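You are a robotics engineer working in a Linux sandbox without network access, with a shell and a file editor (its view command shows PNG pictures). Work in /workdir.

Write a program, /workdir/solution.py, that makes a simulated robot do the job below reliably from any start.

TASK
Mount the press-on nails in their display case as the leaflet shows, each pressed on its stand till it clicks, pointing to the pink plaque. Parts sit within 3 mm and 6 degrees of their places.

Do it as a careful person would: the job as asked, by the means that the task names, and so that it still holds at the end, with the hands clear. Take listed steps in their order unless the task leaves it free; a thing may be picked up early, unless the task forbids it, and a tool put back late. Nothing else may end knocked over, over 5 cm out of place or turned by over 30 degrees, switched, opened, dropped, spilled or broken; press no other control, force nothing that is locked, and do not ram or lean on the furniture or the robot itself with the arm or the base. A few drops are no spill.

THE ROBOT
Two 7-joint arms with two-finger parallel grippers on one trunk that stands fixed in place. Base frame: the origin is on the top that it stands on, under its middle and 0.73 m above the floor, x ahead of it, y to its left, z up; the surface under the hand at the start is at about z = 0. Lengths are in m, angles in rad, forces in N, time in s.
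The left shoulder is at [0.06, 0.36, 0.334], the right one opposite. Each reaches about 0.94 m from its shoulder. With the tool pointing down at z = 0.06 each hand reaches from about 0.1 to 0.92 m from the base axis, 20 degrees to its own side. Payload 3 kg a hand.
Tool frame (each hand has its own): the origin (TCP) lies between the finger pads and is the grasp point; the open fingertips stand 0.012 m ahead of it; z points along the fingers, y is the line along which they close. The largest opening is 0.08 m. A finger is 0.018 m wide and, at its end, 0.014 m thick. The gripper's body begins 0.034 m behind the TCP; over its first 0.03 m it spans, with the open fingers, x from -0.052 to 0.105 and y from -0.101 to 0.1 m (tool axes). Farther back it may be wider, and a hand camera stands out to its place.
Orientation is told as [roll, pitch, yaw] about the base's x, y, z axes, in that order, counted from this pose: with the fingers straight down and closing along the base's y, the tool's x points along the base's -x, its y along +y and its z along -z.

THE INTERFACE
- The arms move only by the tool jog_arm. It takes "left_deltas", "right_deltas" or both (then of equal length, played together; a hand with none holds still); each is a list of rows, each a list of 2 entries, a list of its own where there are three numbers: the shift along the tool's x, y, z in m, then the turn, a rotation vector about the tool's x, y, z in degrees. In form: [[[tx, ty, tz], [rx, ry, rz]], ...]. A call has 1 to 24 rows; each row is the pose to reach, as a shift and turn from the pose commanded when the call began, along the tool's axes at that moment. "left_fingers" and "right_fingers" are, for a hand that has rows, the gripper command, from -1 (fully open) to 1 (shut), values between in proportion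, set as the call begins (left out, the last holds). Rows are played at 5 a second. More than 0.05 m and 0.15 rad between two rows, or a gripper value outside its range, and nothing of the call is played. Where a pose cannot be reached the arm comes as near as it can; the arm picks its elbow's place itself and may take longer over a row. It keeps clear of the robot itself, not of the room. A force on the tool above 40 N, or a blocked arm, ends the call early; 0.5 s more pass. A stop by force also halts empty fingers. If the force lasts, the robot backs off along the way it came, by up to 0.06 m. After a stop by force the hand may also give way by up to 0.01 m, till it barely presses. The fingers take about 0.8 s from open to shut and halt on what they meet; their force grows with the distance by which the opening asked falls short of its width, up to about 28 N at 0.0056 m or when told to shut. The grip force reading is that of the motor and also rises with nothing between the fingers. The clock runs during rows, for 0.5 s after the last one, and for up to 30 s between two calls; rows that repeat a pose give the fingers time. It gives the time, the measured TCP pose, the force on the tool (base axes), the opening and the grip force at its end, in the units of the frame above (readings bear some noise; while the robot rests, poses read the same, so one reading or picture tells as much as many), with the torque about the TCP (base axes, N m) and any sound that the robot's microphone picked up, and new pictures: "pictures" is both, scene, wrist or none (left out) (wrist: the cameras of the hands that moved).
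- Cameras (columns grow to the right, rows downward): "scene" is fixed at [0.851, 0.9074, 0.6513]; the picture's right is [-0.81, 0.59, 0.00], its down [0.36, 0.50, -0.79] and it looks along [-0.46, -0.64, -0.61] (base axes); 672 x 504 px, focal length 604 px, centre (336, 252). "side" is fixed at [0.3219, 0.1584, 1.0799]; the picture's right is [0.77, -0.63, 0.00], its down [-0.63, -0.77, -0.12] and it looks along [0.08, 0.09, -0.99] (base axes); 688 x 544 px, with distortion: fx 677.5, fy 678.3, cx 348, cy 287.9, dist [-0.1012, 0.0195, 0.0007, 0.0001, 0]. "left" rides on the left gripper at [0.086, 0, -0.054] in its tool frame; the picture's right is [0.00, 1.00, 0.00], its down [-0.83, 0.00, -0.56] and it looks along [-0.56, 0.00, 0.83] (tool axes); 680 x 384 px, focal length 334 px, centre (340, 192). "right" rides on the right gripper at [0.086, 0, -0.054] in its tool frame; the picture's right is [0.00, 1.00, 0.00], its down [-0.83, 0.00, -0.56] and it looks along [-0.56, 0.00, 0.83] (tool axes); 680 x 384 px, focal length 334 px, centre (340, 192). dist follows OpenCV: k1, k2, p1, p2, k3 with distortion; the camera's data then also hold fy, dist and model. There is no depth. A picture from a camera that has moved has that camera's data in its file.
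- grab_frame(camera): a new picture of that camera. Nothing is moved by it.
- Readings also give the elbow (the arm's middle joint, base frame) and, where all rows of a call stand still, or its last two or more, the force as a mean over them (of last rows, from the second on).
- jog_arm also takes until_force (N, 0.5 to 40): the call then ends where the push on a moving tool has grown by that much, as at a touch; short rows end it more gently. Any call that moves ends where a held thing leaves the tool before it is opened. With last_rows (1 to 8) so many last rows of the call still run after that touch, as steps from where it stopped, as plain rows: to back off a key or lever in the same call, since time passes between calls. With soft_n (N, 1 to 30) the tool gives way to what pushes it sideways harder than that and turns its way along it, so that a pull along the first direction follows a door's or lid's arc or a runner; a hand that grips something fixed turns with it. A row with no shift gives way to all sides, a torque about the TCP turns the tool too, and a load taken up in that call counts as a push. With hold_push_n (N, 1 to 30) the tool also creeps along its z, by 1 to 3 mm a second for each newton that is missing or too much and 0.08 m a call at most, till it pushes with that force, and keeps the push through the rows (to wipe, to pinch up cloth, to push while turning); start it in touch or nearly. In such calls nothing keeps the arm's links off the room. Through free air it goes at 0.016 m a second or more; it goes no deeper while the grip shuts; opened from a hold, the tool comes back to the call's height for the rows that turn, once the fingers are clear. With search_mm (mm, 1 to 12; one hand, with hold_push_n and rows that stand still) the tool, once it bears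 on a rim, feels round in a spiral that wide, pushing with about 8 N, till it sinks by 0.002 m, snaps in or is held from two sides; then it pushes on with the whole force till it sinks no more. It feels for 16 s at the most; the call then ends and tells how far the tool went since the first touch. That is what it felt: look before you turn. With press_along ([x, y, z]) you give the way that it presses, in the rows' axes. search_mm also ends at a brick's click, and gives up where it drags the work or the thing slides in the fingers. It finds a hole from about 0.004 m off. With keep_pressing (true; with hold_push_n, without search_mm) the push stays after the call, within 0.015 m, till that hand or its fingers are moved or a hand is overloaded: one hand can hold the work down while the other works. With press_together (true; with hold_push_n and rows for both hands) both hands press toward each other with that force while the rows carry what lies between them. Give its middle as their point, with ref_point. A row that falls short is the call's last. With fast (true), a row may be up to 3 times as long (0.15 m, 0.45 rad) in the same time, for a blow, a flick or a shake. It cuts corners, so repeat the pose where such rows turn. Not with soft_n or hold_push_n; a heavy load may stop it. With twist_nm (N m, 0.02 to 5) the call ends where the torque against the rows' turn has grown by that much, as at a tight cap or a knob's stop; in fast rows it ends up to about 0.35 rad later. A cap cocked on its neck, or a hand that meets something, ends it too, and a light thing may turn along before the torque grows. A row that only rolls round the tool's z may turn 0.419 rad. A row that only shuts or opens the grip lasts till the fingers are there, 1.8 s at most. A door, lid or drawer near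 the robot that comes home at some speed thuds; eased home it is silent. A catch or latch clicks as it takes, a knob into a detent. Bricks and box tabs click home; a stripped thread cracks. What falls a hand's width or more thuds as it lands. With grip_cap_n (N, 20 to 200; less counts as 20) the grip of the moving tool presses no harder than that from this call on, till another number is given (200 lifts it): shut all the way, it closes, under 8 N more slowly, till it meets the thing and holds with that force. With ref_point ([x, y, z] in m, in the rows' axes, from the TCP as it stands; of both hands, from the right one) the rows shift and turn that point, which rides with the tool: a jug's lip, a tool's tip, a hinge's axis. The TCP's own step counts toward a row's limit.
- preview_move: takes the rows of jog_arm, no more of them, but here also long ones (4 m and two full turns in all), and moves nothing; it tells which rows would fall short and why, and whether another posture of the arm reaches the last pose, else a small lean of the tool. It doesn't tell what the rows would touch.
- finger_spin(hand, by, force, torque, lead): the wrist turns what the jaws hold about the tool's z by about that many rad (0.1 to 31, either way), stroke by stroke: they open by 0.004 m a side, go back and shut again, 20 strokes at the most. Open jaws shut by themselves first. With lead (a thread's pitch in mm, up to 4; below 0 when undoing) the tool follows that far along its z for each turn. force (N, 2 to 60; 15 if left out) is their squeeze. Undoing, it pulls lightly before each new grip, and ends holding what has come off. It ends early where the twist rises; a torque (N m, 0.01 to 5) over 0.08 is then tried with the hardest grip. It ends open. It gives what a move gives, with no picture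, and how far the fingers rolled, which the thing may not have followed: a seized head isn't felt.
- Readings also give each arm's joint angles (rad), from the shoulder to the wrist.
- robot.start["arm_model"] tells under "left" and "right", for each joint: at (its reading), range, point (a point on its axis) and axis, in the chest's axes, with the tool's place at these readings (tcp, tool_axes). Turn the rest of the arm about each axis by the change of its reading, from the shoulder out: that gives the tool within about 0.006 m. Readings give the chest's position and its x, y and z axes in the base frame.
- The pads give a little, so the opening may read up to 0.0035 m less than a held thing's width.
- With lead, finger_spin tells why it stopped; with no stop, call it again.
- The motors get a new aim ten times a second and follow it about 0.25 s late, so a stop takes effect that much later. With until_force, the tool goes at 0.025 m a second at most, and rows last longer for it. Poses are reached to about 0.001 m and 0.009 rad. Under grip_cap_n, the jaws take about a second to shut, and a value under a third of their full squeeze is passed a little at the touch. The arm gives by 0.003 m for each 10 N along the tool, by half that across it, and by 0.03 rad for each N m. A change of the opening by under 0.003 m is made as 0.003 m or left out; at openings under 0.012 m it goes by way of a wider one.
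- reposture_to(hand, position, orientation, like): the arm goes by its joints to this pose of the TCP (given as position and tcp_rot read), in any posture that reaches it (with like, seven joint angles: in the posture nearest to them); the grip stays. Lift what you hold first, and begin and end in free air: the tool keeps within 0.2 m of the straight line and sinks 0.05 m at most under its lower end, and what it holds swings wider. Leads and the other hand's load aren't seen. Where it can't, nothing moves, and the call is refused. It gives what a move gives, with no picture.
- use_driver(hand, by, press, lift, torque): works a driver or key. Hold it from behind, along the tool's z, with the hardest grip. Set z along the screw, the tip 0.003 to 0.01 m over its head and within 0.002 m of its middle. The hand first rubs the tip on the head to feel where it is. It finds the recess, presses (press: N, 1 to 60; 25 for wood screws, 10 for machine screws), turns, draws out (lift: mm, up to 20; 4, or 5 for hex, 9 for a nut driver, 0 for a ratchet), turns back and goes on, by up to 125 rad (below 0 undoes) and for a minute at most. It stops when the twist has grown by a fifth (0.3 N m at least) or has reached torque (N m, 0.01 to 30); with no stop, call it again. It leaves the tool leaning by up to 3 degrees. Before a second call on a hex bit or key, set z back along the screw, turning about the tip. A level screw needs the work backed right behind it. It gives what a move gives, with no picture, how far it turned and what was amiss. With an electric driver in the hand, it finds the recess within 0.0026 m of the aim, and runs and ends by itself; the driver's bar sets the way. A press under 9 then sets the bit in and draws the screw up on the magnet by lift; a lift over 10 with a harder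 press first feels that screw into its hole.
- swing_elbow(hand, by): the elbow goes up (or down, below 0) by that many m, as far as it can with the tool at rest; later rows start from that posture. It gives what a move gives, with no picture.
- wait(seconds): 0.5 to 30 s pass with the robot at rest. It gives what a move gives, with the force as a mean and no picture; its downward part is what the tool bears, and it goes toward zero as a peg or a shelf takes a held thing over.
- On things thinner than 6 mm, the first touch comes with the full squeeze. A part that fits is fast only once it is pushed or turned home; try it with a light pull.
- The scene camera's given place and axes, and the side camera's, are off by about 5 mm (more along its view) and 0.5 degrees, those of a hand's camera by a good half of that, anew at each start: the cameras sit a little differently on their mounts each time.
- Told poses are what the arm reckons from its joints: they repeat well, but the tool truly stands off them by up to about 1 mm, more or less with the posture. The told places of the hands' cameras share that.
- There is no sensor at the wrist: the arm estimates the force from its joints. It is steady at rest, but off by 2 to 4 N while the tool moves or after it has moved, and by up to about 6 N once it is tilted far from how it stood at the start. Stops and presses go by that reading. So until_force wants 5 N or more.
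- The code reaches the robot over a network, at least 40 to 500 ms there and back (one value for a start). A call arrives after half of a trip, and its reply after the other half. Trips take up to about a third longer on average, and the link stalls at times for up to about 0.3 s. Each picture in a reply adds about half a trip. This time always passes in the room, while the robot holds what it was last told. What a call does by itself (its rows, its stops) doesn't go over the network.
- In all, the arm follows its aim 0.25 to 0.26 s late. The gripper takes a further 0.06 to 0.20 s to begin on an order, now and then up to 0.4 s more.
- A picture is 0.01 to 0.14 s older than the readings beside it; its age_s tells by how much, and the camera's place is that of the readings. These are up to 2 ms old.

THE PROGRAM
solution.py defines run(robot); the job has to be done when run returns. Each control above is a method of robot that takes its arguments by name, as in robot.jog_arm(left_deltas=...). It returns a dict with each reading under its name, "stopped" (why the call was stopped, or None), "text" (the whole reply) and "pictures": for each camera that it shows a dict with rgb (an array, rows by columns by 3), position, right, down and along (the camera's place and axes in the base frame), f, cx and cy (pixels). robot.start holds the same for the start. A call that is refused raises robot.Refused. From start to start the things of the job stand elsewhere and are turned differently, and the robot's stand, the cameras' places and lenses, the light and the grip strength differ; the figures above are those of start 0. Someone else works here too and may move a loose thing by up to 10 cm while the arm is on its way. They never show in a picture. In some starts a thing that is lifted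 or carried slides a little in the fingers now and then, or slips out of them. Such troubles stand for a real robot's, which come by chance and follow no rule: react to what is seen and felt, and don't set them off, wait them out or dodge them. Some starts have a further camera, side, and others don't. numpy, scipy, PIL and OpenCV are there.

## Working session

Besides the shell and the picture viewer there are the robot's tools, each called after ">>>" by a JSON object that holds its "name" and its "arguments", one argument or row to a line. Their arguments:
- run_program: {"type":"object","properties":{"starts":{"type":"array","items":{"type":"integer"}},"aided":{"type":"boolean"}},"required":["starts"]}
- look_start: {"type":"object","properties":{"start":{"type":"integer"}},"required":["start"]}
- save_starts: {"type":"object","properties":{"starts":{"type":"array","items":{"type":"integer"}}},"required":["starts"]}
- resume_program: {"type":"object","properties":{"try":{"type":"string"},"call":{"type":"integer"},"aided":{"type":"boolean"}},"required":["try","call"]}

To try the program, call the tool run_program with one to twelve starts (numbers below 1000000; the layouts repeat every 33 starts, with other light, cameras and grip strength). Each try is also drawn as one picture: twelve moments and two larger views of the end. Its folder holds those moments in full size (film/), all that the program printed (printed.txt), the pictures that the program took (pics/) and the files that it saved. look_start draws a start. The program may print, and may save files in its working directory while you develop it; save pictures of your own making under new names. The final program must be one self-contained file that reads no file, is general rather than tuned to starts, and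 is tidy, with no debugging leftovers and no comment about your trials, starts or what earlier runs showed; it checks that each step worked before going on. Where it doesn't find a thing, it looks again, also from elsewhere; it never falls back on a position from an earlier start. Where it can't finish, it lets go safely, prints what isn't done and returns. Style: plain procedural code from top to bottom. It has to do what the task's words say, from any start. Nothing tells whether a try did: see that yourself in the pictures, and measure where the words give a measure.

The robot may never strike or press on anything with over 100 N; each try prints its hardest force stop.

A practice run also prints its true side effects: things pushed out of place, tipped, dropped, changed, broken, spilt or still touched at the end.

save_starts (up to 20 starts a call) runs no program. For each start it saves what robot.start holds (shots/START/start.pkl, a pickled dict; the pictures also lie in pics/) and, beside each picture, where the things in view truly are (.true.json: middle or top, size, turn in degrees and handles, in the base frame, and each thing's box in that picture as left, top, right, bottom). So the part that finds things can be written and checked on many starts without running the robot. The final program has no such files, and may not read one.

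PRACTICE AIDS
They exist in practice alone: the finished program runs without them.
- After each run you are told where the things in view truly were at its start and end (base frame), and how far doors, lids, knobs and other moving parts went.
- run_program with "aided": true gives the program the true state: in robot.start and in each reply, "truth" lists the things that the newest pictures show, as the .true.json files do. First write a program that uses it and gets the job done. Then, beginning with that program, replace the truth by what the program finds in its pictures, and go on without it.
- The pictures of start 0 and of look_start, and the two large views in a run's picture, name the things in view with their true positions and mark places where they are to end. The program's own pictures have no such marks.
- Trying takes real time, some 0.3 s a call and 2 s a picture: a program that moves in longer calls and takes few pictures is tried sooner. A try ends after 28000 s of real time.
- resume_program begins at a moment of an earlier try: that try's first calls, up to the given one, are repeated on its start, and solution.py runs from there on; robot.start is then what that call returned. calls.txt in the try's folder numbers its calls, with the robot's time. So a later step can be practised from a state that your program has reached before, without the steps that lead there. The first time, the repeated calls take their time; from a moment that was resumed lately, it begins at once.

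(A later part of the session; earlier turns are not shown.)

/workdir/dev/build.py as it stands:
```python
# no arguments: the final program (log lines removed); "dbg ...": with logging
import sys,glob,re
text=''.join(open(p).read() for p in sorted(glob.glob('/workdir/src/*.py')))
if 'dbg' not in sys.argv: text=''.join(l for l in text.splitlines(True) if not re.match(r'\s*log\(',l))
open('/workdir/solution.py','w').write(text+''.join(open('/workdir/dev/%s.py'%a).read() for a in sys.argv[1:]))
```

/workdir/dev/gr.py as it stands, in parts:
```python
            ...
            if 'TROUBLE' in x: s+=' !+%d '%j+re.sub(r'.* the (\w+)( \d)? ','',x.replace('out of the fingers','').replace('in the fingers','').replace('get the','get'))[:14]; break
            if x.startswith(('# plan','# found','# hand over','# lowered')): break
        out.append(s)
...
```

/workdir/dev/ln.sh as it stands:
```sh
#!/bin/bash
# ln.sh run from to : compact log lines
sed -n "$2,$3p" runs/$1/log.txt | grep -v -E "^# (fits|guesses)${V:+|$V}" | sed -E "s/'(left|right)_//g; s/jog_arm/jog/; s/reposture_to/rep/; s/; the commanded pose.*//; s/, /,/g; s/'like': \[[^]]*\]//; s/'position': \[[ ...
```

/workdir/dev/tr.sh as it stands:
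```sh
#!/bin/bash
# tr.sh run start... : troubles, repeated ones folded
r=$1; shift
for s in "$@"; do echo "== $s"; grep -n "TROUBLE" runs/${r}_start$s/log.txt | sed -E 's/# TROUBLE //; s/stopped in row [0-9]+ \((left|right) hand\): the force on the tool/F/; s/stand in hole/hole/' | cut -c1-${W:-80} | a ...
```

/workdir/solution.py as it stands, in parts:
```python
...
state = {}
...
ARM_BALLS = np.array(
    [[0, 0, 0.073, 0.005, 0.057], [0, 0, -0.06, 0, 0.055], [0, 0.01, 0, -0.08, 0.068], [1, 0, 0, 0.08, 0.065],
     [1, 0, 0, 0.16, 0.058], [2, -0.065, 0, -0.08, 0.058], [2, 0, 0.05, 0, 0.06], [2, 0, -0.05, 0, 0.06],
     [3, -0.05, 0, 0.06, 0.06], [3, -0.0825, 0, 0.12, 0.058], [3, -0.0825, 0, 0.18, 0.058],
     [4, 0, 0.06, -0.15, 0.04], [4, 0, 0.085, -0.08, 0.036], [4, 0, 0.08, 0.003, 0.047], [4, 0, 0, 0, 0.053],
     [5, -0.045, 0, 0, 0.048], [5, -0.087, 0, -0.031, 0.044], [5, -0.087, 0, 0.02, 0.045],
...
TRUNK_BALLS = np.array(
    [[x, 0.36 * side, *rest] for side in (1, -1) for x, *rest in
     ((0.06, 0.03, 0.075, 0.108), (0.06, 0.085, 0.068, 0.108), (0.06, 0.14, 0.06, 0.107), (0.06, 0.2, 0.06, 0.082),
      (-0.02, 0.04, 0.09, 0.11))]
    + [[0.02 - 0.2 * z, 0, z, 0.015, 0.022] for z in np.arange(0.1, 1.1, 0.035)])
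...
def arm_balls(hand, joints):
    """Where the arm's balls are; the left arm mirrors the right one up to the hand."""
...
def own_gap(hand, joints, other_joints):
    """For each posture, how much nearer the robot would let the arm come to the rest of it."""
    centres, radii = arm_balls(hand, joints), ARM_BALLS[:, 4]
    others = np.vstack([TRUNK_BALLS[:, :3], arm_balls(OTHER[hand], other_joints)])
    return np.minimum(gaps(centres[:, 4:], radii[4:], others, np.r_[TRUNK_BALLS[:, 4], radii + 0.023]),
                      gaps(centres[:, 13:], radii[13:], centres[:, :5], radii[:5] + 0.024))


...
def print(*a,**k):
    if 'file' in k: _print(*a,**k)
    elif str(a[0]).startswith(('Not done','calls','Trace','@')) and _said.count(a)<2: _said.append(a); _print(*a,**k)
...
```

```bash
cd /workdir && cat src/e_see.py | head -130; cat dev/ed.py; cat dev/dbg.py
```

```text
# ---------------------------------------------------------------- reading pictures

# A tint lies along a stretch of log(red / green), log(blue / green), and within a range of log brightness,
# all counted from the table top's: from, to, spread, darkest, lightest.
TINTS = {"table": ((-0.025, 0.008), (0.05, -0.02), 0.024, -1.0, 1.5),
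         "cover": ((-0.08, 0.012), (-0.14, 0.015), 0.022, -0.8, 0.2),
         "white": ((-0.2, -0.04), (-0.15, -0.085), 0.028, -0.55, 1.5),
         "dark": ((-0.22, 0.02), (-0.1, -0.03), 0.07, -5, -0.9),
         "wood": ((0.0, -0.3), (0.12, -0.5), 0.05, -1.4, 1),
         "gold": ((0.1, -0.8), (0.3, -1.5), 0.13, -2, 1),
         "plaque": ((0.2, 0.08), (0.65, 0.38), 0.06, -1.4, 1),
         "red": ((0.7, -0.05), (2.2, 0.4), 0.13, -2.2, 1),
         "blue": ((-0.35, 0.35), (-1.2, 1.0), 0.12, -2, 1),
         "purple": ((0.0, 0.35), (0.5, 1.2), 0.09, -2, 1),
         "green": ((-0.45, -0.15), (-1.7, -0.5), 0.1, -2, 1)}


def tint_maps(rgb, hand):
    """For each tint, how likely each pixel is to have it."""
    red, green, blue = np.log(cv2.GaussianBlur(rgb, (0, 0), 0.8) + 4).transpose(2, 0, 1)
    colour = np.stack([red - green, blue - green, (red + green + blue) / 3], -1)
    pink = (np.abs(colour[..., 0] + colour[..., 1] - 0.33) < 0.19) & (colour[..., 1] > -0.15) & (colour[..., 2] > 3.6)
    if pink.mean() > 0.06 and not is_held("cover"):
        state["table tint"][hand] = np.median(colour[pink], 0)
    colour -= state["table tint"][hand]
    likely = {}
    for tint, (start, end, spread, darkest, lightest) in TINTS.items():
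        stretch = np.float32(end) - np.float32(start)
        off = colour[..., :2] - np.float32(start)
        off -= (off @ stretch / (stretch @ stretch)).clip(0, 1)[..., None] * stretch
        misfit = (off ** 2).sum(-1) / spread ** 2 + ((colour[..., 2].clip(darkest, lightest) - colour[..., 2]) / 0.12) ** 2
        likely[tint] = (1 + misfit / 6) ** -4
    total = sum(likely.values()) + 0.004
    likely["pale"] = likely["white"] + likely["dark"] * (colour[..., 2] + 1.6).clip(0, 0.5) * 2
    likely["rim"] = total * ((cv2.morphologyEx(colour[..., 1], cv2.MORPH_BLACKHAT, np.ones((15, 15))) - 0.04) / 0.08).clip(0, 1)
    return {tint: value / total for tint, value in likely.items()}


def project(view, points):
    """The pixels of some points; far outside the picture for those behind the camera."""
    own = placed(inverse(view["camera"]), points)
    return view["centre"] + view["f"] * own[..., :2] / np.maximum(own[..., 2:], 0.01)


def sample(image, pixels):
    return cv2.remap(image, pixels.astype(np.float32), None, cv2.INTER_LINEAR)


def blank_out(view, points, margin=2):
    """Leave the part of a picture that these points span out of account."""
    ahead = points[placed(inverse(view["camera"]), points)[:, 2] > 0.012]
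    if len(ahead) > 2:
        hull = cv2.convexHull(project(view, ahead).round().astype(np.int32))
        cv2.fillConvexPoly(view["open"], hull, 0)
        cv2.polylines(view["open"], [hull], True, 0, 2 * margin)


def make_view(picture, hand):
    """A hand's picture with its camera's pose, its tints and the part that the robot doesn't hide."""
    rgb, tool, width = picture["rgb"].astype(np.float32), tool_of(hand), width_of(hand)
    view = {"rgb": rgb, "tool": tool, "width": width, "camera": tool @ state["mount"][hand], "f": picture["f"],
            "centre": np.array([picture["cx"], picture["cy"]]) - 0.5, "tints": tint_maps(rgb, hand),
            "open": np.ones(rgb.shape[:2], np.float32)}
    for side in (1, -1):
        tip = box(0.0176, 0.0146, -0.0056, 0.012, side * (width / 2 + 0.0073))
        root = np.vstack([box(0.021, 0.012, -0.0056, -0.0056, side * (width / 2 + 0.014)),
                          box(0.021, 0.016, -0.03, -0.03, side * (width / 2 + 0.02))])
        for points in (tip, root):
            blank_out(view, placed(tool, points))
    others = np.c_[arm_balls(OTHER[hand], joints_of(OTHER[hand])), ARM_BALLS[:, 4]]
    corners = np.vstack([rings((1, 0), (0.7, 0.7), (0.7, -0.7))[::2], [[0, 0, 1]]])
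    for ball in np.vstack([TRUNK_BALLS[:, :4], others]):
        blank_out(view, (ball[:3] + ball[3] * corners).clip((-9, -9, 0), 9))
    blank_out(view, MAST_FOOT)
    blank_out(view, MAST_PLATE)
    return view


def outline(view, shape, pose):
    """Points on the shape's plain outline: in its own axes, their outward directions in the picture, their parts."""
    hulls = []
    for _, points, _ in shape:
        pixels = project(view, placed(pose, points))
        corners = cv2.convexHull(pixels.astype(np.float32), returnPoints=False).ravel()
        corners = np.r_[corners, corners[0]]
        sides = np.diff(pixels[corners], axis=0)
        lengths = np.linalg.norm(sides, axis=1) + 1e-9
        hulls.append((points[corners], pixels[corners[:-1]], sides[:, ::-1] * (1, -1) / lengths[:, None], lengths))
    found = []
    for index, ((tint, _, wall), (points, _, normals, lengths)) in enumerate(zip(shape, hulls)):
        run = np.r_[0, np.cumsum(lengths.clip(0, 100))]
        marks = np.arange(0.5, run[-1], 1 + run[-1] / 300)
        own = np.stack([np.interp(marks, run, points[:, i]) for i in range(3)], 1)
        outward = normals[np.searchsorted(run, marks) - 1]
        pixels = project(view, placed(pose, own))
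        plain = ((project(view, placed(pose, own - (0, 0, wall))) - pixels) * outward).sum(1) < 1
        for other, (_, corners, sides, _) in enumerate(hulls):
            if other > index or (other < index and wall >= 0 and shape[other][0] == tint):
                plain &= (pixels @ sides.T - (corners * sides).sum(1)).max(1) > 1
        found.append(np.c_[own, outward, np.full(len(own), index), pixels][plain])
    found = np.vstack(found + [np.full(8, -9)])
    found = found[sample(view["open"], found[None, :, 6:])[0] > 0.99]
    return found[:, :3], found[:, 3:5], found[:, 5].astype(int)


def edges(view, shape, pose, reach):
    """How far outward from the shape's outline the picture's edges lie, in pixels, and how clear they are."""
    own, outward, parts = outline(view, shape, pose)
    if not len(own):
        return own, outward, np.zeros(0), np.zeros(0), np.zeros(0)
    steps = np.arange(-reach - 2, reach + 2.1, 0.5)
    lines = project(view, placed(pose, own))[:, None] + steps[:, None] * outward[:, None]
    tinted = np.choose(parts[:, None], [sample(view["tints"][tint], lines) for tint, _, _ in shape])
    usable = sample(view["open"], lines)
    drop = (tinted[:, :-8] + tinted[:, 1:-7] - tinted[:, 7:-1] - tinted[:, 8:]) / 2
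    agreeing = drop[:, 2 * reach].clip(0, 1)
    if reach > 2:
        drop = drop * usable[:, :-8] * usable[:, 8:] * (1 - 0.6 * (steps[4:-4] / reach) ** 2)
        drop = cv2.GaussianBlur(drop, (5, 1), 0)
        return own, outward, steps[4:-4][drop.argmax(1)], drop.max(1).clip(0, 1), agreeing
    colours = sample(view["rgb"], lines)
    contrast = colours[:, 3:5].mean(1) - colours[:, -5:-3].mean(1)
    slope = np.einsum("nsc,nc->ns", colours[:, 2:-4] - colours[:, 4:-2], contrast).clip(0) ** 2 + 1e-6
    clear = (np.linalg.norm(contrast, axis=1) / (colours.mean((1, 2)) + 10) / 0.5).clip(0, 1)
    return own, outward, slope @ steps[3:-3] / slope.sum(1), clear * (0.3 + 0.7 * agreeing), agreeing


def fit(views, shape, guess, spread, reaches=(12, 8, 5, 3, 3, 2, 2, 2)):
def sub(p,old,new):
    s=open(p).read(); assert s.count(old)==1,(p,old,s.count(old)); open(p,'w').write(s.replace(old,new))
def cut(p,a,b,new):
    s=open(p).read(); i=s.index(a); j=s.index(b,i); open(p,'w').write(s[:i]+new+s[j:])
A,B,C,D,E,F,G=['/workdir/src/%s.py'%n for n in 'a_arm b_things c_plan d_move e_see f_find g_job'.split()]


# ---- development only
import pickle, time, traceback
TRUE={'nail display base':'base','clear cover':'cover','leaflet':'leaflet','nail drying block':'rack'}
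def short(t): return TRUE.get(t['name']) or (t['name'].split()[0] if 'tip' in t['name'] else 'stand' if t['name']=='nail stand' else t['name'])
class Logged:
    def __init__(s,r): s.r=r; s.start=r.start; s.Refused=r.Refused; s.n=0; s.pic=0; s.f=open('log.txt','w'); s.truth=r.start.get('truth') or []; s.views=[]
    def __getattr__(s,name):
        def f(**kw):
            s.n+=1
            a={k:((len(v),np.round(v[-1],4).tolist()) if k.endswith('deltas') else np.round(v,3).tolist() if isinstance(v,(list,float)) else v) for k,v in kw.items() if k not in('hand','orientation')}
            try: r=getattr(s.r,name)(**kw)
            except s.Refused as e:
                print(s.n,name,a,'REFUSED',e,file=s.f,flush=True); raise
            h='left' if 'left' in str(kw) else 'right'
            extra=[l for l in r['text'].split('\n') if not l.startswith(('left_','left e','left j','right_','right e','right j','chest','time','stops so'))]
            if name=='grab_frame':
                s.pic+=1; print(s.n,'picture',s.pic,h,file=s.f,flush=True)
                if 'truth' in r: s.truth=r['truth']+[t for t in s.truth if t['name'] not in [u['name'] for u in r['truth']]]
                s.views.append(dict(n=s.n,hand=h,reading={k:v for k,v in state['reading'].items() if k not in('pictures','text','truth')},truth=r.get('truth'),**{k:pickle.loads(pickle.dumps(state[k])) for k in state if k not in ('robot','reading','rng')}))
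                pickle.dump(s.views,open('views.pkl','wb'))
            else: print(s.n,name,h[0],a,'->',r.get('time'),r.get(h+'_position'),r.get(h+'_tcp_rot'),'F',r.get(h+'_wrist_force'),'w',r.get(h+'_width'),r.get(h+'_joint angles'),[e[:200] for e in extra],file=s.f,flush=True)
            return r
        return f
def fmt(a): return '[%.1f %.1f %.1f mm %.1f %.1f %.1f deg]'%(*a[:3]*1000,*np.degrees(a[3:])) if isinstance(a,np.ndarray) and a.shape==(6,) else np.round(a,4) if isinstance(a,(float,np.ndarray)) else a
def log(*a,error=None):
    a=[fmt(x) for x in a]
    if error and getattr(state['robot'],'truth',None):
        name,pose=error; pts=placed(pose,points_of(name)); c=pose[:3,3] if name in NAILS else placed(pose,(points_of(name).min(0)+points_of(name).max(0))/2)
        ts=[t for t in state['robot'].truth if short(t)==name.split()[0]]
        if ts:
            t=min(ts,key=lambda t:np.linalg.norm(c-t['centre'])); d=1000*(c-t['centre'])
            a.append('| err %.1f %.1f %.1f yaw %.0f tilt %.0f true tilt %s'%(*d,0 if name in STANDS else math.degrees(wrap(yaw_of(pose)-math.radians(t['yaw']))),math.degrees(math.acos(min(pose[2,2],1))),t.get('tilt')))
    print('#',*a,file=state['robot'].f,flush=True)
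_run=run
import builtins; _print=builtins.print
_said=[]
def print(*a,**k):
    if 'file' in k: _print(*a,**k)
    elif str(a[0]).startswith(('Not done','calls','Trace','@')) and _said.count(a)<2: _said.append(a); _print(*a,**k)
def run(robot):
    t=time.time(); c=time.process_time(); r=Logged(robot)
    try: _run(r)
    except Exception: print(traceback.format_exc()[-700:]); print(traceback.format_exc(),file=r.f,flush=True)
    print('calls',r.n,'pics',r.pic,'real %.0f cpu %.0f'%(time.time()-t,time.process_time()-c))
```

```bash
cd /workdir && M=2500 dev/tr.sh 044 334 350 361 | cut -c1-2500; W=190 dev/ln.sh 044_start334 715 736
```

```text
== 334
734:white nail the right hand fell short: out of reach x3 | 822:white nail the white nail sits askew in the fingers | 1067:green nail the green nail sits askew in the fingers | 1197:green nail the green nail didn't click | 1248:green nail the green nail sits askew in the fingers | 1345:green nail the green isn't in its place | 1382:green nail the right arm was stopped on its way: stopped (left hand): the a x2 | 1458:green nail the green is out of reach | 1508:green nail the green isn't where it was | 1542:green nail the right arm was stopped on its way: stopped (left hand): the a | 1593:green nail the right hand fell short: F changed by as much as was asked; th 
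== 350
205:hole 2 the stand 4 doesn't go in x2 | 526:red nail the red nail didn't click | 688:blue nail the blue nail didn't click x2 | 879:blue nail the blue nail sits askew in the fingers | 985:blue nail the blue nail didn't click | 1038:blue nail the blue nail sits askew in the fingers | 1145:blue nail the blue nail didn't click  x2
== 361
688:green nail the green nail didn't click | 734:green nail the green nail sits askew in the fingers | 850:green nail the green nail didn't click | 902:green nail the fingers didn't get the green | 925:green nail the green is out of reach  x7
391 jog r {(5,[[0.0031,0.0002,0.0195]),uf: 12} [0.2974,0.1167,0.0148] [0.002,-0.147,0.817] F [0.3,0.0,-0.7] w 0.0418
# before grip [-0.4 -0.2 -0.2 0.1 -0.2 0.1]
392 jog r {(2,[[0.0,0.0,0.0]),fingers': 0.36} [0.2974,0.1168,0.0149] [0.002,-0.148,0.817] F [0.5,-0.2,-0.7] w 0.0276
# after grip [-0.3 -0.3 -0.1 0.1 -0.1 0.1] 0.0276 asked 0.0256 
393 jog r {(4,[[-0.0018,0.0,-0.0119])} [0.2976,0.1169,0.0264] [0.004,-0.148,0.817] F [0.7,0.4,-2.2] w 0.0274
394 jog r {(5,[[-0.0117,0.0,-0.0771])} [0.2983,0.1167,0.1048] [0.002,-0.147,0.817] F [-1.7,0.0,-1.6] w 0.0274
395 jog r {(2,[[-0.0022,0.0,-0.0148])} [0.298,0.1168,0.12] [0.002,-0.148,0.817] F [-1.8,0.1,-1.6] w 0.0274
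# carry cost 3.4
396 rep r {} [0.5403,0.2143,0.1983] [0.204,0.052,-3.074] F [0.4,0.0,-1.3] w 0.0274
397 rep {} REFUSED it found no way there; nothing moved
398 rep r {} [0.4078,0.2913,0.1643] [0.133,-0.068,-2.819] F [-0.4,1.1,-2.3] w 0.0274
399 rep r {} [0.2791,0.342,0.1595] [-0.002,-0.152,-2.58] F [-0.3,1.5,-1.2] w 0.0274
400 picture 82 right
# in hand white 0.44 0.11 moved [0.1 0.0 0.1 0.0 0.0 -0.4] | err -0.7 -0.2 1.1 yaw -4 tilt 0 T 1
# askew? 0.44 tilt 0.15 width change -0.20
# confirm base 0.69 moved [-0.6 -1.2 -0.2 0.0 0.0 -0.2] | err -0.2 0.5 6.8 yaw -0 tilt 0 T 0
401 jog r {(6,[[0.0104,-0.0012,0.0644]),uf: 12} [0.2784,0.3425,0.1585] [0.0,-0.15,-2.581] F [-0.9,1.8,-1.0] w 0.0274 ['right hand out of reach,approached as far as the arm can: row 1 (row 1:
# TROUBLE white nail the right hand fell short: out of reach
# carry cost 14.0
402 rep r {} [0.3783,0.3224,0.1701] [-0.012,-0.132,-2.773] F [-0.2,1.6,-1.8] w 0.0274
```

```bash
cd /workdir; sed -n 727,760p runs/044_start334/log.txt | grep -E "^(399|401|40[2-9]|41[0-9])|TROUBLE|carry" | cut -c1-520 | head -24
```

```text
401 jog_arm r {'right_deltas': (6, [[0.0104, -0.0012, 0.0644], [-0.0337, -0.0327, -0.2809]]), 'until_force': 12} -> 804.9 [0.2784, 0.3425, 0.1585] [0.0, -0.15, -2.581] F [-0.9, 1.8, -1.0] w 0.0274 [0.581, 1.431, 1.459, 1.114, -1.26, 1.599, -2.019] ['right hand out of reach, approached as far as the arm can: row 1 (row 1: the arm would meet the other arm; short by 0.009 m and 0.0 rad)']
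# TROUBLE white nail the right hand fell short: out of reach
# carry cost 14.0
402 reposture_to r {'position': [0.378, 0.322, 0.169], 'like': [0.509, 1.399, 1.415, 1.015, -1.218, 1.578, -2.003]} -> 806.2 [0.3783, 0.3224, 0.1701] [-0.012, -0.132, -2.773] F [-0.2, 1.6, -1.8] w 0.0274 [0.506, 1.4, 1.417, 1.019, -1.218, 1.576, -2.004] []
403 reposture_to {'position': [0.279, 0.344, 0.16], 'like': [0.619, 1.286, 1.245, 1.114, -1.035, 1.489, -2.068]} REFUSED it found no way there; nothing moved
404 jog_arm r {'right_deltas': (7, [[-0.0831, -0.056, 0.0213], [-2.1747, -1.0541, -11.277]])} -> 809.1 [0.2785, 0.3444, 0.1597] [0.0, -0.145, -2.576] F [-0.5, 0.1, -3.1] w 0.0274 [0.583, 1.503, 1.564, 1.103, -1.375, 1.658, -2.012] []
405 picture 83 right
406 jog_arm r {'right_deltas': (6, [[0.0096, 0.0, 0.0645], [0.034, 0.0749, 0.3799]]), 'until_force': 12} -> 811.2 [0.2786, 0.3443, 0.1596] [0.0, -0.145, -2.576] F [-0.4, 0.1, -2.8] w 0.0274 [0.583, 1.503, 1.564, 1.103, -1.375, 1.658, -2.012] ['right hand out of reach, approached as far as the arm can: row 1 (row 1: the arm would meet the other arm; short by 0.01 m and 0.0 rad)']
# TROUBLE white nail the right hand fell short: out of reach
# carry cost 16.4
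407 reposture_to {'position': [0.279, 0.344, 0.159], 'like': [0.587, 1.439, 1.472, 1.104, -1.275, 1.608, -2.018]} REFUSED it found no way there; nothing moved
408 jog_arm r {'right_deltas': (2, [[-0.0001, 0.0002, 0.0002], [0.0101, -0.2143, 0.3827]])} -> 812.7 [0.2788, 0.3443, 0.1596] [0.0, -0.154, -2.585] F [-1.0, 0.1, -2.8] w 0.0274 [0.586, 1.503, 1.564, 1.093, -1.368, 1.662, -2.009] []
409 picture 84 right
410 jog_arm r {'right_deltas': (6, [[0.0098, -0.0001, 0.0647], [-0.0404, -0.0742, -0.1738]]), 'until_force': 12} -> 814.8 [0.2788, 0.3443, 0.1596] [0.0, -0.154, -2.585] F [-0.7, 0.1, -2.8] w 0.0274 [0.588, 1.503, 1.564, 1.093, -1.368, 1.663, -2.009] ['right hand out of reach, approached as far as the arm can: row 1 (row 1: the arm would meet the other arm; short by 0.01 m and 0.0 rad)']
# TROUBLE white nail the right hand fell short: out of reach
# carry cost 0.0
411 reposture_to r {'position': [0.451, 0.312, 0.162], 'like': [0.524, 1.255, 1.149, 1.041, -1.247, 1.421, -1.195]} -> 817.0 [0.4516, 0.3122, 0.1623] [-0.03, 0.169, 2.674] F [0.0, -1.0, -1.7] w 0.0274 [0.536, 1.239, 1.115, 1.037, -1.218, 1.408, -1.203] []
412 reposture_to r {'position': [0.377, 0.228, 0.117], 'like': [0.89, 0.625, 0.227, 1.78, -0.395, 0.724, 0.747]} -> 820.7 [0.3772, 0.2283, 0.1171] [-0.089, -0.115, 0.623] F [-0.3, 0.5, -1.4] w 0.0274 [0.89, 0.625, 0.227, 1.78, -0.401, 0.723, 0.752] []
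```

```bash
cd /workdir && sed -n 1376,1384p runs/044_start334/log.txt | grep -v -E "^# (fits|guesses)" | cut -c1-520; echo; sed -n 1412,1416p runs/044_start334/log.txt | grep -v -E "^# (fits|guesses)"| cut -c1-520; echo;  sed -n 1539,1543p runs/044_start334/log.txt | grep -v -E "^# (fits|guesses)"| cut -c1-520
```

```text
# placed stand 0 agreement 0.41 [-0.0 0.3 -0.0 mm 0.0 -0.0 0.0 deg] | err -4.2 -11.5 0.2 yaw 0 tilt 0 true tilt 41
# make way green inf -> 30.0 None
# plan green right cost 10.6 lean -0.00
749 reposture_to l {'position': [0.193, 0.838, 0.289], 'like': [-1.3, -0.1, 0.0, 2.3, 0.0, 0.95, -0.8]} -> 1493.7 [0.1926, 0.8375, 0.2896] [-0.01, 0.004, 0.501] F [0.2, -1.4, 0.4] w 0.08 [-1.171, -0.101, -0.127, 2.299, -0.01, 0.951, -0.791] []
750 reposture_to r {'position': [0.198, 0.092, 0.145], 'like': [1.133, 0.114, 0.13, 2.488, 0.091, 0.546, -0.374]} -> 1496.5 [0.198, 0.0931, 0.1445] [0.057, -0.014, 1.557] F [0.4, 1.7, -1.1] w 0.0206 [1.012, 0.117, 0.25, 2.487, 0.058, 0.545, -0.347] []
751 reposture_to r {'position': [0.156, 0.22, 0.103], 'like': [1.443, 0.462, -0.036, 2.078, 0.028, 0.602, -0.418]} -> 1498.2 [0.1641, 0.2025, 0.1101] [0.026, 0.007, 1.77] F [-0.8, 1.1, -1.6] w 0.0206 [1.414, 0.415, -0.03, 2.128, 0.058, 0.614, -0.429] ['stopped (left hand): the arm was blocked (arm near the other arm); the commanded pose is now the measured one']
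# TROUBLE green nail the right arm was stopped on its way: stopped (left hand): the arm was blocked (arm near the other arm); the commanded pose is now the measured one
752 jog_arm r {'right_deltas': (2, [[0.0001, 0.0003, -0.0099], [0.0, 0.0, 0.0]])} -> 1499.4 [0.1648, 0.2018, 0.121] [0.026, 0.005, 1.768] F [-0.8, 0.9, -1.8] w 0.0206 [1.41, 0.393, -0.028, 2.133, 0.054, 0.634, -0.426] []
753 reposture_to r {'position': [0.109, 0.089, 0.121], 'like': [1.227, 0.167, 0.2, 2.465, 0.168, 0.657, -0.442]} -> 1501.0 [0.1092, 0.0886, 0.121] [0.166, 0.087, 1.733] F [-0.5, 0.7, -1.9] w 0.0206 [1.213, 0.166, 0.215, 2.47, 0.162, 0.648, -0.435] []

765 reposture_to l {'position': [0.193, 0.838, 0.289], 'like': [-1.3, -0.1, 0.0, 2.3, 0.0, 0.95, -0.8]} -> 1527.3 [0.1928, 0.8375, 0.2895] [-0.009, 0.007, 0.496] F [0.1, -0.7, -0.3] w 0.08 [-1.183, -0.099, -0.115, 2.299, -0.012, 0.953, -0.794] []
766 reposture_to r {'position': [0.186, 0.142, 0.188], 'like': [1.173, 0.124, 0.146, 2.326, 0.01, 0.692, -0.348]} -> 1530.2 [0.1861, 0.1422, 0.1875] [0.025, -0.007, 1.66] F [0.7, 1.4, -1.4] w 0.0206 [1.101, 0.129, 0.218, 2.323, -0.003, 0.696, -0.34] []
767 reposture_to r {'position': [0.156, 0.22, 0.103], 'like': [1.443, 0.462, -0.036, 2.078, 0.028, 0.602, -0.418]} -> 1531.8 [0.1633, 0.2066, 0.1205] [0.021, 0.005, 1.775] F [1.1, 1.6, -1.2] w 0.0206 [1.412, 0.401, -0.024, 2.117, 0.045, 0.637, -0.422] ['stopped (left hand): the arm was blocked (arm near the other arm); the commanded pose is now the measured one']
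# TROUBLE green nail the right arm was stopped on its way: stopped (left hand): the arm was blocked (arm near the other arm); the commanded pose is now the measured one
768 reposture_to r {'position': [0.268, 0.112, 0.143], 'like': [1.07, 0.215, 0.082, 2.346, -0.019, 0.581, -0.466]} -> 1533.7 [0.2686, 0.1115, 0.1426] [0.003, -0.005, 1.635] F [1.0, 1.7, -0.9] w 0.0206 [1.04, 0.215, 0.11, 2.349, -0.031, 0.576, -0.463] []

827 reposture_to l {'position': [0.193, 0.838, 0.289], 'like': [-1.3, -0.1, 0.0, 2.3, 0.0, 0.95, -0.8]} -> 1663.2 [0.1923, 0.8375, 0.2895] [-0.007, 0.009, 0.499] F [-2.0, -0.7, -0.5] w 0.08 [-1.194, -0.101, -0.105, 2.3, -0.014, 0.953, -0.791] []
828 reposture_to r {'position': [0.211, 0.147, 0.129], 'like': [1.005, 0.343, 0.261, 2.168, -0.03, 0.811, -0.475]} -> 1666.4 [0.2111, 0.1475, 0.1287] [0.141, 0.121, 1.761] F [-0.4, 0.6, -0.8] w 0.0364 [0.993, 0.347, 0.274, 2.164, -0.035, 0.815, -0.468] []
829 reposture_to r {'position': [0.156, 0.22, 0.103], 'like': [1.429, 0.462, -0.022, 2.078, 0.017, 0.602, -0.418]} -> 1668.2 [0.1641, 0.2106, 0.1054] [0.028, 0.019, 1.805] F [0.6, 1.4, -1.6] w 0.0364 [1.405, 0.449, -0.017, 2.086, 0.044, 0.637, -0.45] ['stopped (left hand): the arm was blocked (arm near the other arm); the commanded pose is now the measured one']
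# TROUBLE green nail the right arm was stopped on its way: stopped (left hand): the arm was blocked (arm near the other arm); the commanded pose is now the measured one
830 jog_arm r {'right_deltas': (2, [[0.0003, 0.0004, -0.0146], [0.0, 0.0, 0.0]])} -> 1669.4 [0.1646, 0.2106, 0.12] [0.028, 0.019, 1.805] F [0.1, 1.2, -2.1] w 0.0364 [1.401, 0.417, -0.016, 2.087, 0.04, 0.665, -0.449] []
```

```bash
cd /workdir && python3 dev/build.py dbg && grep -n "reposture_to l" runs/044_start334/log.txt | awk -F: '$1<734' | tail -1 | cut -c1-330; cat > /tmp/og.py <<'E'
import sys; sys.path.insert(0,'/workdir')
import solution as S, numpy as np
S.state.update(near='left')
def rep(j,o):
    j=np.array([j]); o=np.array(o)
    c=S.arm_balls('right',j)[0]; r=S.ARM_BALLS[:,4]
    others=np.vstack([S.TRUNK_BALLS[:,:3],S.arm_balls('left',o)]); orad=np.r_[S.TRUNK_BALLS[:,4],r+0.023]
    d=np.linalg.norm(c[:,None]-others,axis=-1)-r[:,None]-orad; d[:4]=9
    i,k=np.unravel_index(d.argmin(),d.shape)
    print('gap %.4f'%S.own_gap('right',j,o)[0], 'ball',i,S.ARM_BALLS[i].round(3),c[i].round(3),'other',k,others[k].round(3),orad[k])
L=[-1.171, -0.101, -0.127, 2.299, -0.01, 0.951, -0.791]
rep([0.581, 1.431, 1.459, 1.114, -1.26, 1.599, -2.019],L)
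rep([0.583, 1.503, 1.564, 1.103, -1.375, 1.658, -2.012],L)
rep([1.414, 0.415, -0.03, 2.128, 0.058, 0.614, -0.429],L)
rep([1.443, 0.462, -0.036, 2.078, 0.028, 0.602, -0.418],L)
rep([1.412, 0.401, -0.024, 2.117, 0.045, 0.637, -0.422],L)
rep([1.405, 0.449, -0.017, 2.086, 0.044, 0.637, -0.45],L)
E
python3 /tmp/og.py; ls dev | head -80 | tr '\n' ' '
```

```text
704:384 reposture_to l {'position': [0.193, 0.838, 0.289], 'like': [-1.3, -0.1, 0.0, 2.3, 0.0, 0.95, -0.8]} -> 775.0 [0.1921, 0.838, 0.2896] [-0.005, 0.004, 0.499] F [0.1, -1.8, -1.1] w 0.08 [-1.216, -0.101, -0.084, 2.302, -0.009, 0.948, -0.794] []
gap 0.0060 ball 13 [4.0e+00 0.0e+00 8.0e-02 3.0e-03 4.7e-02] [0.236 0.266 0.38 ] other 39 [0.127 0.332 0.339] 0.08
gap 0.0063 ball 13 [4.0e+00 0.0e+00 8.0e-02 3.0e-03 4.7e-02] [0.236 0.267 0.38 ] other 39 [0.127 0.332 0.339] 0.08
gap 0.0109 ball 16 [ 5.    -0.087  0.    -0.031  0.044] [0.17  0.204 0.349] other 39 [0.127 0.332 0.339] 0.08
gap -0.0079 ball 16 [ 5.    -0.087  0.    -0.031  0.044] [0.156 0.219 0.341] other 39 [0.127 0.332 0.339] 0.08
gap 0.0078 ball 16 [ 5.    -0.087  0.    -0.031  0.044] [0.168 0.208 0.359] other 39 [0.127 0.332 0.339] 0.08
gap -0.0007 ball 16 [ 5.    -0.087  0.    -0.031  0.044] [0.169 0.216 0.343] other 39 [0.127 0.332 0.339] 0.08
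a.png ask.py ask2.py b.png body.py body2.py body3.py body4.py body5.py body6.py build.py col.py data.py dbg.py drops.py ed.py eg.py ev.sh exp2.py exp_body.py exp_drop.py exp_flip.py exp_gap.py exp_hand.py exp_ins.py exp_nail.py exp_ref.py exp_resume.py exp_skip.py exp_snap.py exp_survey.py fake.py g1.py g2.py g3.py g4.py g5.py g6.py g7.py g8.py g9.py gp.py gr.py h1.py h10.py h11.py h12.py h2.py h3.py h4.py h5.py h6.py h7.py h8.py h9.py hist.py it.py k1.py k2.py k3.py k4.py k5.py k6.py k6all.sh k7.py kin.py lay.png lay.py leafs.py lg.sh lib0.py lib1.py ln.sh m0.png m12.png m18.png m24.png m30.png m6.png mont.py 
```

```bash
cd /workdir && grep -n -E "^# (plan|in hand|confirm|lowered|TROUBLE|placed|after grip|carry)" runs/044_start350/log.txt | awk -F: '$1>135 && $1<330' | sed -E 's/:# / /; s/true tilt/T/; s/agreement //; s/ mm / /; s/ deg//' | cut -c1-130 | head -60
```

```text
137 confirm base 0.53 moved [-0.3 0.4 -0.3 -0.0 0.0 0.1] | err 0.1 -0.2 5.9 yaw -1 tilt 0 T 0
138 placed stand 1 0.63 [-0.7 -0.1 0.0 -0.0 0.0 0.0] | err -0.2 -0.1 0.1 yaw 0 tilt 0 T 0
139 plan stand 4 left cost 3.6 lean 0.75
145 confirm stand 4 0.75 moved [0.6 -1.3 -0.0 -0.0 -0.0 0.0] | err 0.1 0.8 1.0 yaw 0 tilt 0 T 0
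149 confirm stand 4 0.73 moved [0.1 -0.0 -0.0 -0.0 -0.0 0.0] | err 0.1 0.9 1.0 yaw 0 tilt 0 T 0
153 after grip [-0.4 -0.1 2.7 0.1 -0.1 -0.1] 0.0111 asked 0 
157 carry cost 0.6
160 in hand stand 4 0.30 0.03 moved [0.1 0.0 2.9 -0.1 0.1 -0.0] | err -0.6 1.0 3.3 yaw 0 tilt 0 T 0
163 confirm base 0.83 moved [0.7 0.3 0.0 -0.0 0.0 0.2] | err 0.6 0.4 5.9 yaw -0 tilt 0 T 0
166 in hand stand 4 0.19 0.02 moved [0.2 0.0 4.8 -0.0 0.1 -0.0] | err -1.1 0.4 5.8 yaw 0 tilt 0 T 0
168 confirm base 0.83 moved [-0.2 -0.1 0.1 -0.0 0.0 0.0] | err 0.5 0.2 6.1 yaw -0 tilt 0 T 0
174 lowered (0, 0) [-5.7 -0.1 6.2 -0.3 0.4 -0.3]
177 lowered (-1, 0) [-5.0 -0.2 5.2 -0.6 0.3 0.0]
180 lowered (1, 0) [-5.4 0.3 4.8 -0.5 0.3 0.1]
183 lowered (0, -1) [-5.4 0.0 4.7 -0.2 0.4 -0.3]
186 lowered (0, 1) [-5.4 0.2 4.7 -0.5 0.3 0.1]
189 lowered (-1, -1) [-4.5 -0.0 5.6 -0.2 0.3 -0.3]
192 lowered (-1, 1) [-4.7 1.1 5.3 -0.4 0.7 0.0]
195 lowered (1, -1) [-5.2 0.0 4.3 -0.4 0.2 0.0]
198 lowered (1, 1) [-5.6 0.4 4.2 -0.3 0.2 0.0]
201 lowered (-2, 0) [-4.0 0.3 5.5 -0.4 0.6 0.0]
204 lowered (2, 0) [-5.8 0.2 4.2 -0.4 0.1 -0.4]
205 TROUBLE stand in hole 2 the stand 4 doesn't go in
207 carry cost 0.6
210 in hand stand 4 0.23 0.28 moved [-0.2 0.0 -1.8 -0.0 -0.0 -0.0] | err 1.2 -0.2 5.6 yaw 0 tilt 0 T 2
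213 confirm base 0.79 moved [-0.9 0.3 0.1 -0.0 0.0 -0.2] | err 0.5 -0.0 6.2 yaw 0 tilt 0 T 0
216 in hand stand 4 0.19 0.27 moved [-0.2 -0.0 -2.3 -0.0 -0.0 -0.0] | err 1.1 0.2 4.4 yaw 0 tilt 0 T 2
218 confirm base 0.83 moved [-0.1 0.1 0.2 -0.0 0.0 0.0] | err 0.4 -0.0 6.4 yaw 0 tilt 0 T 0
221 lowered (0, 0) [-2.9 -0.1 3.2 -0.1 0.2 0.0]
224 lowered (-1, 0) [-2.1 -0.2 3.6 -0.1 -0.1 0.0]
227 lowered (1, 0) [-7.2 0.8 7.2 0.2 0.0 -0.2]
230 lowered (0, -1) [-6.4 -1.0 7.1 -0.1 -0.2 0.1]
233 lowered (0, 1) [-7.1 0.1 6.9 -0.1 -0.1 0.1]
236 lowered (-1, -1) [-2.1 -0.5 3.4 -0.1 -0.2 0.2]
239 lowered (-1, 1) [-6.6 0.9 7.5 0.2 0.5 -0.3]
242 lowered (1, -1) [-2.8 -0.5 2.7 -0.0 -0.1 0.1]
245 lowered (1, 1) [-7.9 0.9 7.2 -0.1 -0.1 0.2]
248 lowered (-2, 0) [-1.5 0.1 3.6 0.3 -0.1 -0.3]
251 lowered (2, 0) [-8.8 -0.4 6.2 -0.1 -0.1 0.2]
252 TROUBLE stand in hole 2 the stand 4 doesn't go in
254 carry cost 0.0
275 confirm base 0.80 moved [-0.1 0.1 0.0 -0.0 0.0 -0.1] | err 0.3 0.0 6.4 yaw 0 tilt 0 T 0
276 placed stand 1 0.78 [0.4 -0.3 0.0 -0.0 -0.0 -0.0] | err 0.9 -0.8 0.7 yaw 0 tilt 0 T 0
277 plan stand 4 right cost 2.2 lean -0.25
284 confirm stand 4 0.71 moved [-0.4 0.3 -0.0 0.0 0.0 0.0] | err -0.3 -0.5 1.0 yaw 0 tilt 0 T 0
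288 confirm stand 4 0.58 moved [0.1 -0.0 0.3 0.0 -0.0 0.0] | err -0.2 -0.4 1.2 yaw 0 tilt 0 T 0
292 after grip [0.1 -0.1 0.0 -0.2 -0.1 -0.2] 0.0111 asked 0 
295 carry cost 0.9
299 in hand stand 4 0.50 0.02 moved [0.0 -0.0 0.2 0.0 -0.0 -0.0] | err -0.1 0.3 1.1 yaw 0 tilt 0 T 0
302 confirm base 0.43 moved [-0.2 0.1 -0.1 -0.0 -0.0 -0.3] | err 0.1 -0.0 6.3 yaw -0 tilt 0 T 0
305 in hand stand 4 0.46 0.09 moved [0.0 0.0 -0.2 -0.0 -0.0 0.0] | err 0.2 0.2 0.3 yaw 0 tilt 0 T 0
307 confirm base 0.64 moved [-0.4 0.1 -0.2 -0.0 0.0 -0.0] | err -0.4 -0.1 6.1 yaw -0 tilt 0 T 0
310 lowered (0, 0) [-0.1 0.3 0.0 0.0 0.3 0.2]
317 confirm base 0.58 moved [0.6 -0.1 0.0 -0.0 0.0 0.2] | err 0.2 0.1 6.1 yaw 0 tilt 0 T 0
318 placed stand 4 0.64 [-0.1 -0.1 0.0 0.0 0.0 0.0] | err 0.5 -0.6 0.6 yaw 0 tilt 0 T 0
319 plan stand 0 right cost 3.0 lean 0.50
324 confirm stand 0 0.67 moved [0.1 0.2 -0.0 -0.0 0.0 0.0] | err 0.1 0.9 1.1 yaw 0 tilt 0 T 0
328 confirm stand 0 0.55 moved [0.1 0.0 0.1 -0.0 -0.0 -0.0] | err 0.1 0.8 1.2 yaw 0 tilt 0 T 0
```

```bash
cd /workdir && grep -n -E "^# (plan|in hand|confirm|lowered|TROUBLE|placed|after grip|carry)" runs/044_start353/log.txt | awk -F: '$1>735' | sed -E 's/:# / /; s/true tilt/T/; s/agreement //; s/ mm / /; s/ deg//' | cut -c1-130 | awk '/lowered/{n++; if(n%19>4||n%19==0) next} {print}' | head -50
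```

```text
742 confirm base 0.62 moved [-0.0 -0.4 -0.1 0.0 -0.0 0.2] | err -0.3 -0.4 6.3 yaw -0 tilt 0 T 0
743 placed red 0.89 [-0.0 -0.0 0.0 0.0 -0.0 0.9] | err -1.1 -0.4 -0.7 yaw -0 tilt 0 T 0
744 placed blue 0.78 [-0.5 -0.1 0.0 -0.0 0.0 2.5] | err 0.1 0.0 -0.5 yaw -2 tilt 0 T 0
745 placed white 0.39 [-0.1 -0.4 0.0 0.0 0.0 -1.7] | err -0.7 0.5 -0.3 yaw 1 tilt 0 T 0
746 placed purple 0.74 [-0.2 0.5 -0.0 -0.0 -0.0 -0.8] | err -0.6 -1.1 -0.0 yaw -0 tilt 0 T 0
747 placed green 0.64 [0.1 0.3 -0.0 0.0 0.0 -0.4] | err -0.4 -0.7 0.2 yaw -0 tilt 0 T 0
748 plan cover right cost 1.6 lean -0.20
756 confirm cover 0.82 moved [-3.6 -2.4 -0.1 0.0 0.0 -0.1] | err 0.1 0.1 -0.1 yaw 0 tilt 0 T 0
760 confirm cover 0.76 moved [0.0 0.1 -0.0 0.0 0.0 0.0] | err 0.1 0.2 -0.2 yaw 0 tilt 0 T 0
764 after grip [0.1 -0.0 0.2 0.0 -0.0 0.1] 0.0541 asked 0 
768 carry cost 0.4
772 in hand cover 0.76 0.75 moved [-0.5 -0.1 -0.1 -0.0 -0.3 0.1] | err 0.1 0.0 0.1 yaw -0 tilt 1 T 0
775 confirm base 0.33 moved [-0.5 1.4 0.1 0.0 0.0 0.0] | err 0.3 1.0 6.3 yaw -0 tilt 0 T 0
778 in hand cover 0.70 0.71 moved [-2.4 -0.0 0.0 0.0 -0.2 0.0] | err 1.2 -1.4 0.2 yaw -0 tilt 0 T 0
780 confirm base 0.31 moved [-0.0 -0.1 0.1 0.0 0.0 0.0] | err 0.2 0.9 6.4 yaw -0 tilt 0 T 0
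784 lowered (0, 0) [2.0 -0.1 6.5 0.0 -0.1 0.1]
787 lowered (-1, 0) [2.0 -0.1 6.8 0.0 0.1 0.1]
790 lowered (1, 0) [0.4 0.0 7.0 0.1 -0.0 0.1]
793 lowered (0, -1) [1.1 -1.2 4.0 -0.1 -0.1 -0.3]
839 TROUBLE cover the cover doesn't go in
841 carry cost 0.4
844 in hand cover 0.72 0.73 moved [-1.4 -0.1 0.0 -0.0 1.0 0.0] | err -0.4 0.2 0.1 yaw -0 tilt 1 T 1
847 confirm base 0.37 moved [0.2 -0.4 0.0 0.0 0.0 0.2] | err 0.0 0.4 6.5 yaw -0 tilt 0 T 0
850 in hand cover 0.83 0.81 moved [-1.7 -0.0 0.3 -0.0 0.9 0.0] | err 0.1 -0.1 0.2 yaw -0 tilt 1 T 0
852 confirm base 0.35 moved [-0.0 0.1 0.1 0.0 0.0 0.0] | err 0.0 0.5 6.5 yaw -0 tilt 0 T 0
857 lowered (0, 0) [1.4 0.6 6.6 0.2 -0.1 0.1]
860 lowered (-1, 0) [1.3 -0.0 6.6 0.0 -0.1 0.1]
863 lowered (1, 0) [0.4 0.3 7.1 0.0 -0.1 0.1]
866 lowered (0, -1) [1.0 -0.3 6.9 -0.1 -0.1 0.1]
912 TROUBLE cover the cover doesn't go in
914 carry cost 0.0
937 confirm base 0.64 moved [-0.1 -0.9 -0.3 -0.0 0.0 -0.1] | err -0.7 -0.1 6.2 yaw -0 tilt 0 T 0
938 placed red 0.87 [0.1 0.2 0.0 0.0 0.0 0.9] | err -0.6 0.6 -0.6 yaw -0 tilt 0 T 0
939 placed blue 0.79 [-0.4 0.1 0.0 0.0 0.0 2.5] | err -0.4 0.1 -0.4 yaw -2 tilt 0 T 0
940 placed white 0.39 [-0.0 -0.4 0.0 0.0 -0.0 -1.1] | err -0.1 0.7 -0.3 yaw 1 tilt 0 T 0
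941 placed purple 0.74 [-0.2 0.7 -0.0 0.0 -0.0 -1.0] | err -0.9 -0.8 -0.1 yaw -0 tilt 0 T 0
942 placed green 0.63 [0.1 0.5 -0.0 0.0 -0.0 -0.6] | err -0.6 -0.3 0.0 yaw -0 tilt 0 T 0
943 plan cover right cost 1.6 lean -0.20
950 confirm cover 0.75 moved [1.8 -2.0 0.0 0.0 -0.0 -0.2] | err 0.6 -0.6 -0.2 yaw -180 tilt 0 T 0
954 confirm cover 0.80 moved [-0.0 0.0 -0.1 0.0 0.0 0.0] | err 0.5 -0.6 -0.3 yaw -180 tilt 0 T 0
958 after grip [-0.6 -0.2 0.2 0.1 0.2 0.2] 0.0541 asked 0 
962 carry cost 0.4
966 in hand cover 0.73 0.75 moved [-0.8 -0.2 0.2 -0.0 -0.4 0.1] | err 0.7 -1.0 -1.0 yaw 180 tilt 1 T 0
969 confirm base 0.35 moved [0.3 0.8 0.0 0.0 -0.0 0.1] | err 0.1 0.3 6.2 yaw -0 tilt 0 T 0
972 in hand cover 0.81 0.82 moved [-1.7 -0.1 0.3 0.0 -0.3 0.1] | err 1.4 -0.6 -0.0 yaw 180 tilt 0 T 0
974 confirm base 0.27 moved [-0.1 0.1 0.1 0.0 0.0 -0.0] | err 0.1 0.4 6.3 yaw -0 tilt 0 T 0
980 lowered (0, 0) [1.4 -0.2 6.1 -0.0 -0.4 -0.1]
983 lowered (-1, 0) [1.7 0.1 7.0 -0.0 0.3 0.3]
986 lowered (1, 0) [0.5 0.3 6.9 0.4 -0.1 0.2]
989 lowered (0, -1) [0.9 -1.6 7.2 -0.3 0.1 -0.1]
```

```bash
cd /workdir && grep -n -E "^# (lowered|TROUBLE)" runs/044_start353/log.txt | awk -F: '$1>780' | sed -E 's/^[0-9]+:# //; s/lowered //; s/ mm .*\]/]/' | tr '\n' ' ' | cut -c1-1800; echo; for s in 330 333 338 339 345 346 356 358; do echo -n "$s: "; awk '/^# plan cover/{o=""} /^# lowered/{o=o $0} END{print o}' runs/044_start$s/log.txt | sed -E 's/# lowered //g; s/ mm [^]]*\]/] /g' | cut -c1-260; done; for d in runs/04[0-3]_start*; do grep -q "placed cover" $d/log.txt 2>/dev/null && { echo -n "$d: "; awk '/^# plan cover/{o=""} /^# lowered/{o=o $0} END{print o}' $d/log.txt | sed -E 's/# lowered //g; s/ mm [^]]*\]/] /g' | cut -c1-220; }; done | head -20
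```

```text
(0, 0) [2.0 -0.1 6.5] (-1, 0) [2.0 -0.1 6.8] (1, 0) [0.4 0.0 7.0] (0, -1) [1.1 -1.2 4.0] (0, 1) [0.3 2.2 7.0] (-1, -1) [3.0 -1.4 6.5] (-1, 1) [2.7 0.6 6.7] (1, -1) [0.6 -0.8 7.5] (1, 1) [0.6 0.9 7.1] (-2, 0) [2.9 -0.0 6.5] (2, 0) [-0.4 0.1 7.0] (-2, -1) [3.5 -0.9 6.1] (-2, 1) [3.0 0.5 6.3] (2, -1) [-0.7 -0.2 7.1] (2, 1) [-0.9 0.1 7.2] (-3, 0) [4.5 0.6 6.2] (3, 0) [-1.2 -0.2 7.3] (-3, -1) [3.1 -0.9 2.8] (-3, 1) [4.4 0.7 6.4] TROUBLE cover the cover doesn't go in (0, 0) [1.4 0.6 6.6] (-1, 0) [1.3 -0.0 6.6] (1, 0) [0.4 0.3 7.1] (0, -1) [1.0 -0.3 6.9] (0, 1) [0.8 0.7 6.9] (-1, -1) [1.8 -0.5 6.6] (-1, 1) [1.9 0.8 6.4] (1, -1) [-0.1 -0.3 7.0] (1, 1) [0.1 1.4 7.2] (-2, 0) [2.5 0.0 6.7] (2, 0) [-1.0 -0.2 7.0] (-2, -1) [2.4 -0.8 4.5] (-2, 1) [2.5 1.8 6.1] (2, -1) [-0.6 -0.7 7.0] (2, 1) [-1.0 1.3 7.0] (-3, 0) [3.2 -0.4 5.4] (3, 0) [-1.9 1.0 7.4] (-3, -1) [3.8 -0.9 5.9] (-3, 1) [3.5 1.7 6.1] TROUBLE cover the cover doesn't go in (0, 0) [1.4 -0.2 6.1] (-1, 0) [1.7 0.1 7.0] (1, 0) [0.5 0.3 6.9] (0, -1) [0.9 -1.6 7.2] (0, 1) [1.0 0.4 5.2] (-1, -1) [1.7 -0.3 7.1] (-1, 1) [1.8 -0.1 4.6] (1, -1) [-0.4 -0.4 1.3] 

330: (0, 0) [-0.3 0.0 5.4] (-1, 0) [0.6 0.3 7.2] (1, 0) [-0.8 1.1 7.6] (0, -1) [-0.1 -1.1 7.1] (0, 1) [0.1 1.5 7.6] (-1, -1) [1.0 -0.5 7.2] (-1, 1) [1.0 1.1 7.3] (1, -1) [-0.6 0.2 7.6] (1, 1) [-1.0 0.9 7.4] (-2, 0) [2.0 1.1 7.2] (2, 0) [-1.2 0.4 6.3] (-2, -1) [1.2 
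333: (0, 0) [2.6 -0.2 7.4] (-1, 0) [4.6 0.2 6.3] (1, 0) [2.7 0.0 7.1] (0, -1) [3.1 -1.2 7.1] (0, 1) [3.0 0.8 7.2] (-1, -1) [4.8 -0.8 6.6] (-1, 1) [4.2 0.6 6.5] (1, -1) [2.8 -0.9 7.3] (1, 1) [2.5 0.9 7.5] (-2, 0) [5.2 -0.1 5.5] (2, 0) [1.3 0.3 7.7] (-2, -1) [5.0 -1.
338: (0, 0) [-0.3 -0.2 6.9] (-1, 0) [0.8 0.1 7.2] (1, 0) [-0.8 -0.4 1.1] 
339: (0, 0) [0.1 0.2 -0.3] 
345: (0, 0) [0.3 0.2 -0.7] 
346: (0, 0) [0.3 0.2 0.1] 
356: (0, 0) [0.4 -0.3 7.2] (-1, 0) [0.6 -0.1 7.2] (1, 0) [-0.1 -0.2 1.0] 
358: (0, 0) [3.0 0.4 7.0] (-1, 0) [4.4 0.2 6.3] (1, 0) [-0.6 0.3 0.9] 
runs/040_start1010: (0, 0) [-0.1 0.0 0.7] 
runs/040_start1011: (0, 0) [0.8 -0.3 4.7] (-1, 0) [1.2 -0.0 3.4] (1, 0) [-0.9 0.3 -0.0] 
runs/040_start1013: (0, 0) [1.2 0.2 7.1] (-1, 0) [0.9 0.1 0.3] 
runs/040_start1015: (0, 0) [1.8 -0.1 7.0] (-1, 0) [1.7 0.2 5.6] (1, 0) [0.2 -0.1 4.0] (0, -1) [0.2 -0.8 2.9] 
runs/040_start1016: (0, 0) [0.2 -0.6 -0.4] 
runs/040_start1021: (0, 0) [-0.4 0.1 5.1] (-1, 0) [2.1 0.4 4.1] (1, 0) [-1.1 -0.5 0.2] 
runs/040_start1022: (0, 0) [-0.2 -0.3 0.3] 
runs/040_start993: (0, 0) [3.1 -0.2 6.7] (-1, 0) [4.0 0.1 6.4] (1, 0) [-0.2 -0.3 1.0] 
runs/040_start994: (0, 0) [2.5 -0.1 6.5] (-1, 0) [3.9 0.4 5.4] (1, 0) [1.7 0.4 6.4] (0, -1) [3.1 -1.1 5.8] (0, 1) [2.5 1.4 6.2] (-1, -1) [4.1 -0.6 5.6] (-1, 1) [4.7 1.4 5.4] (1, -1) [1.1 0.1 6.4] (1, 1) [1.8 1.3 6.4] (-2, 0) [4.5 0.2 5.2] 
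```

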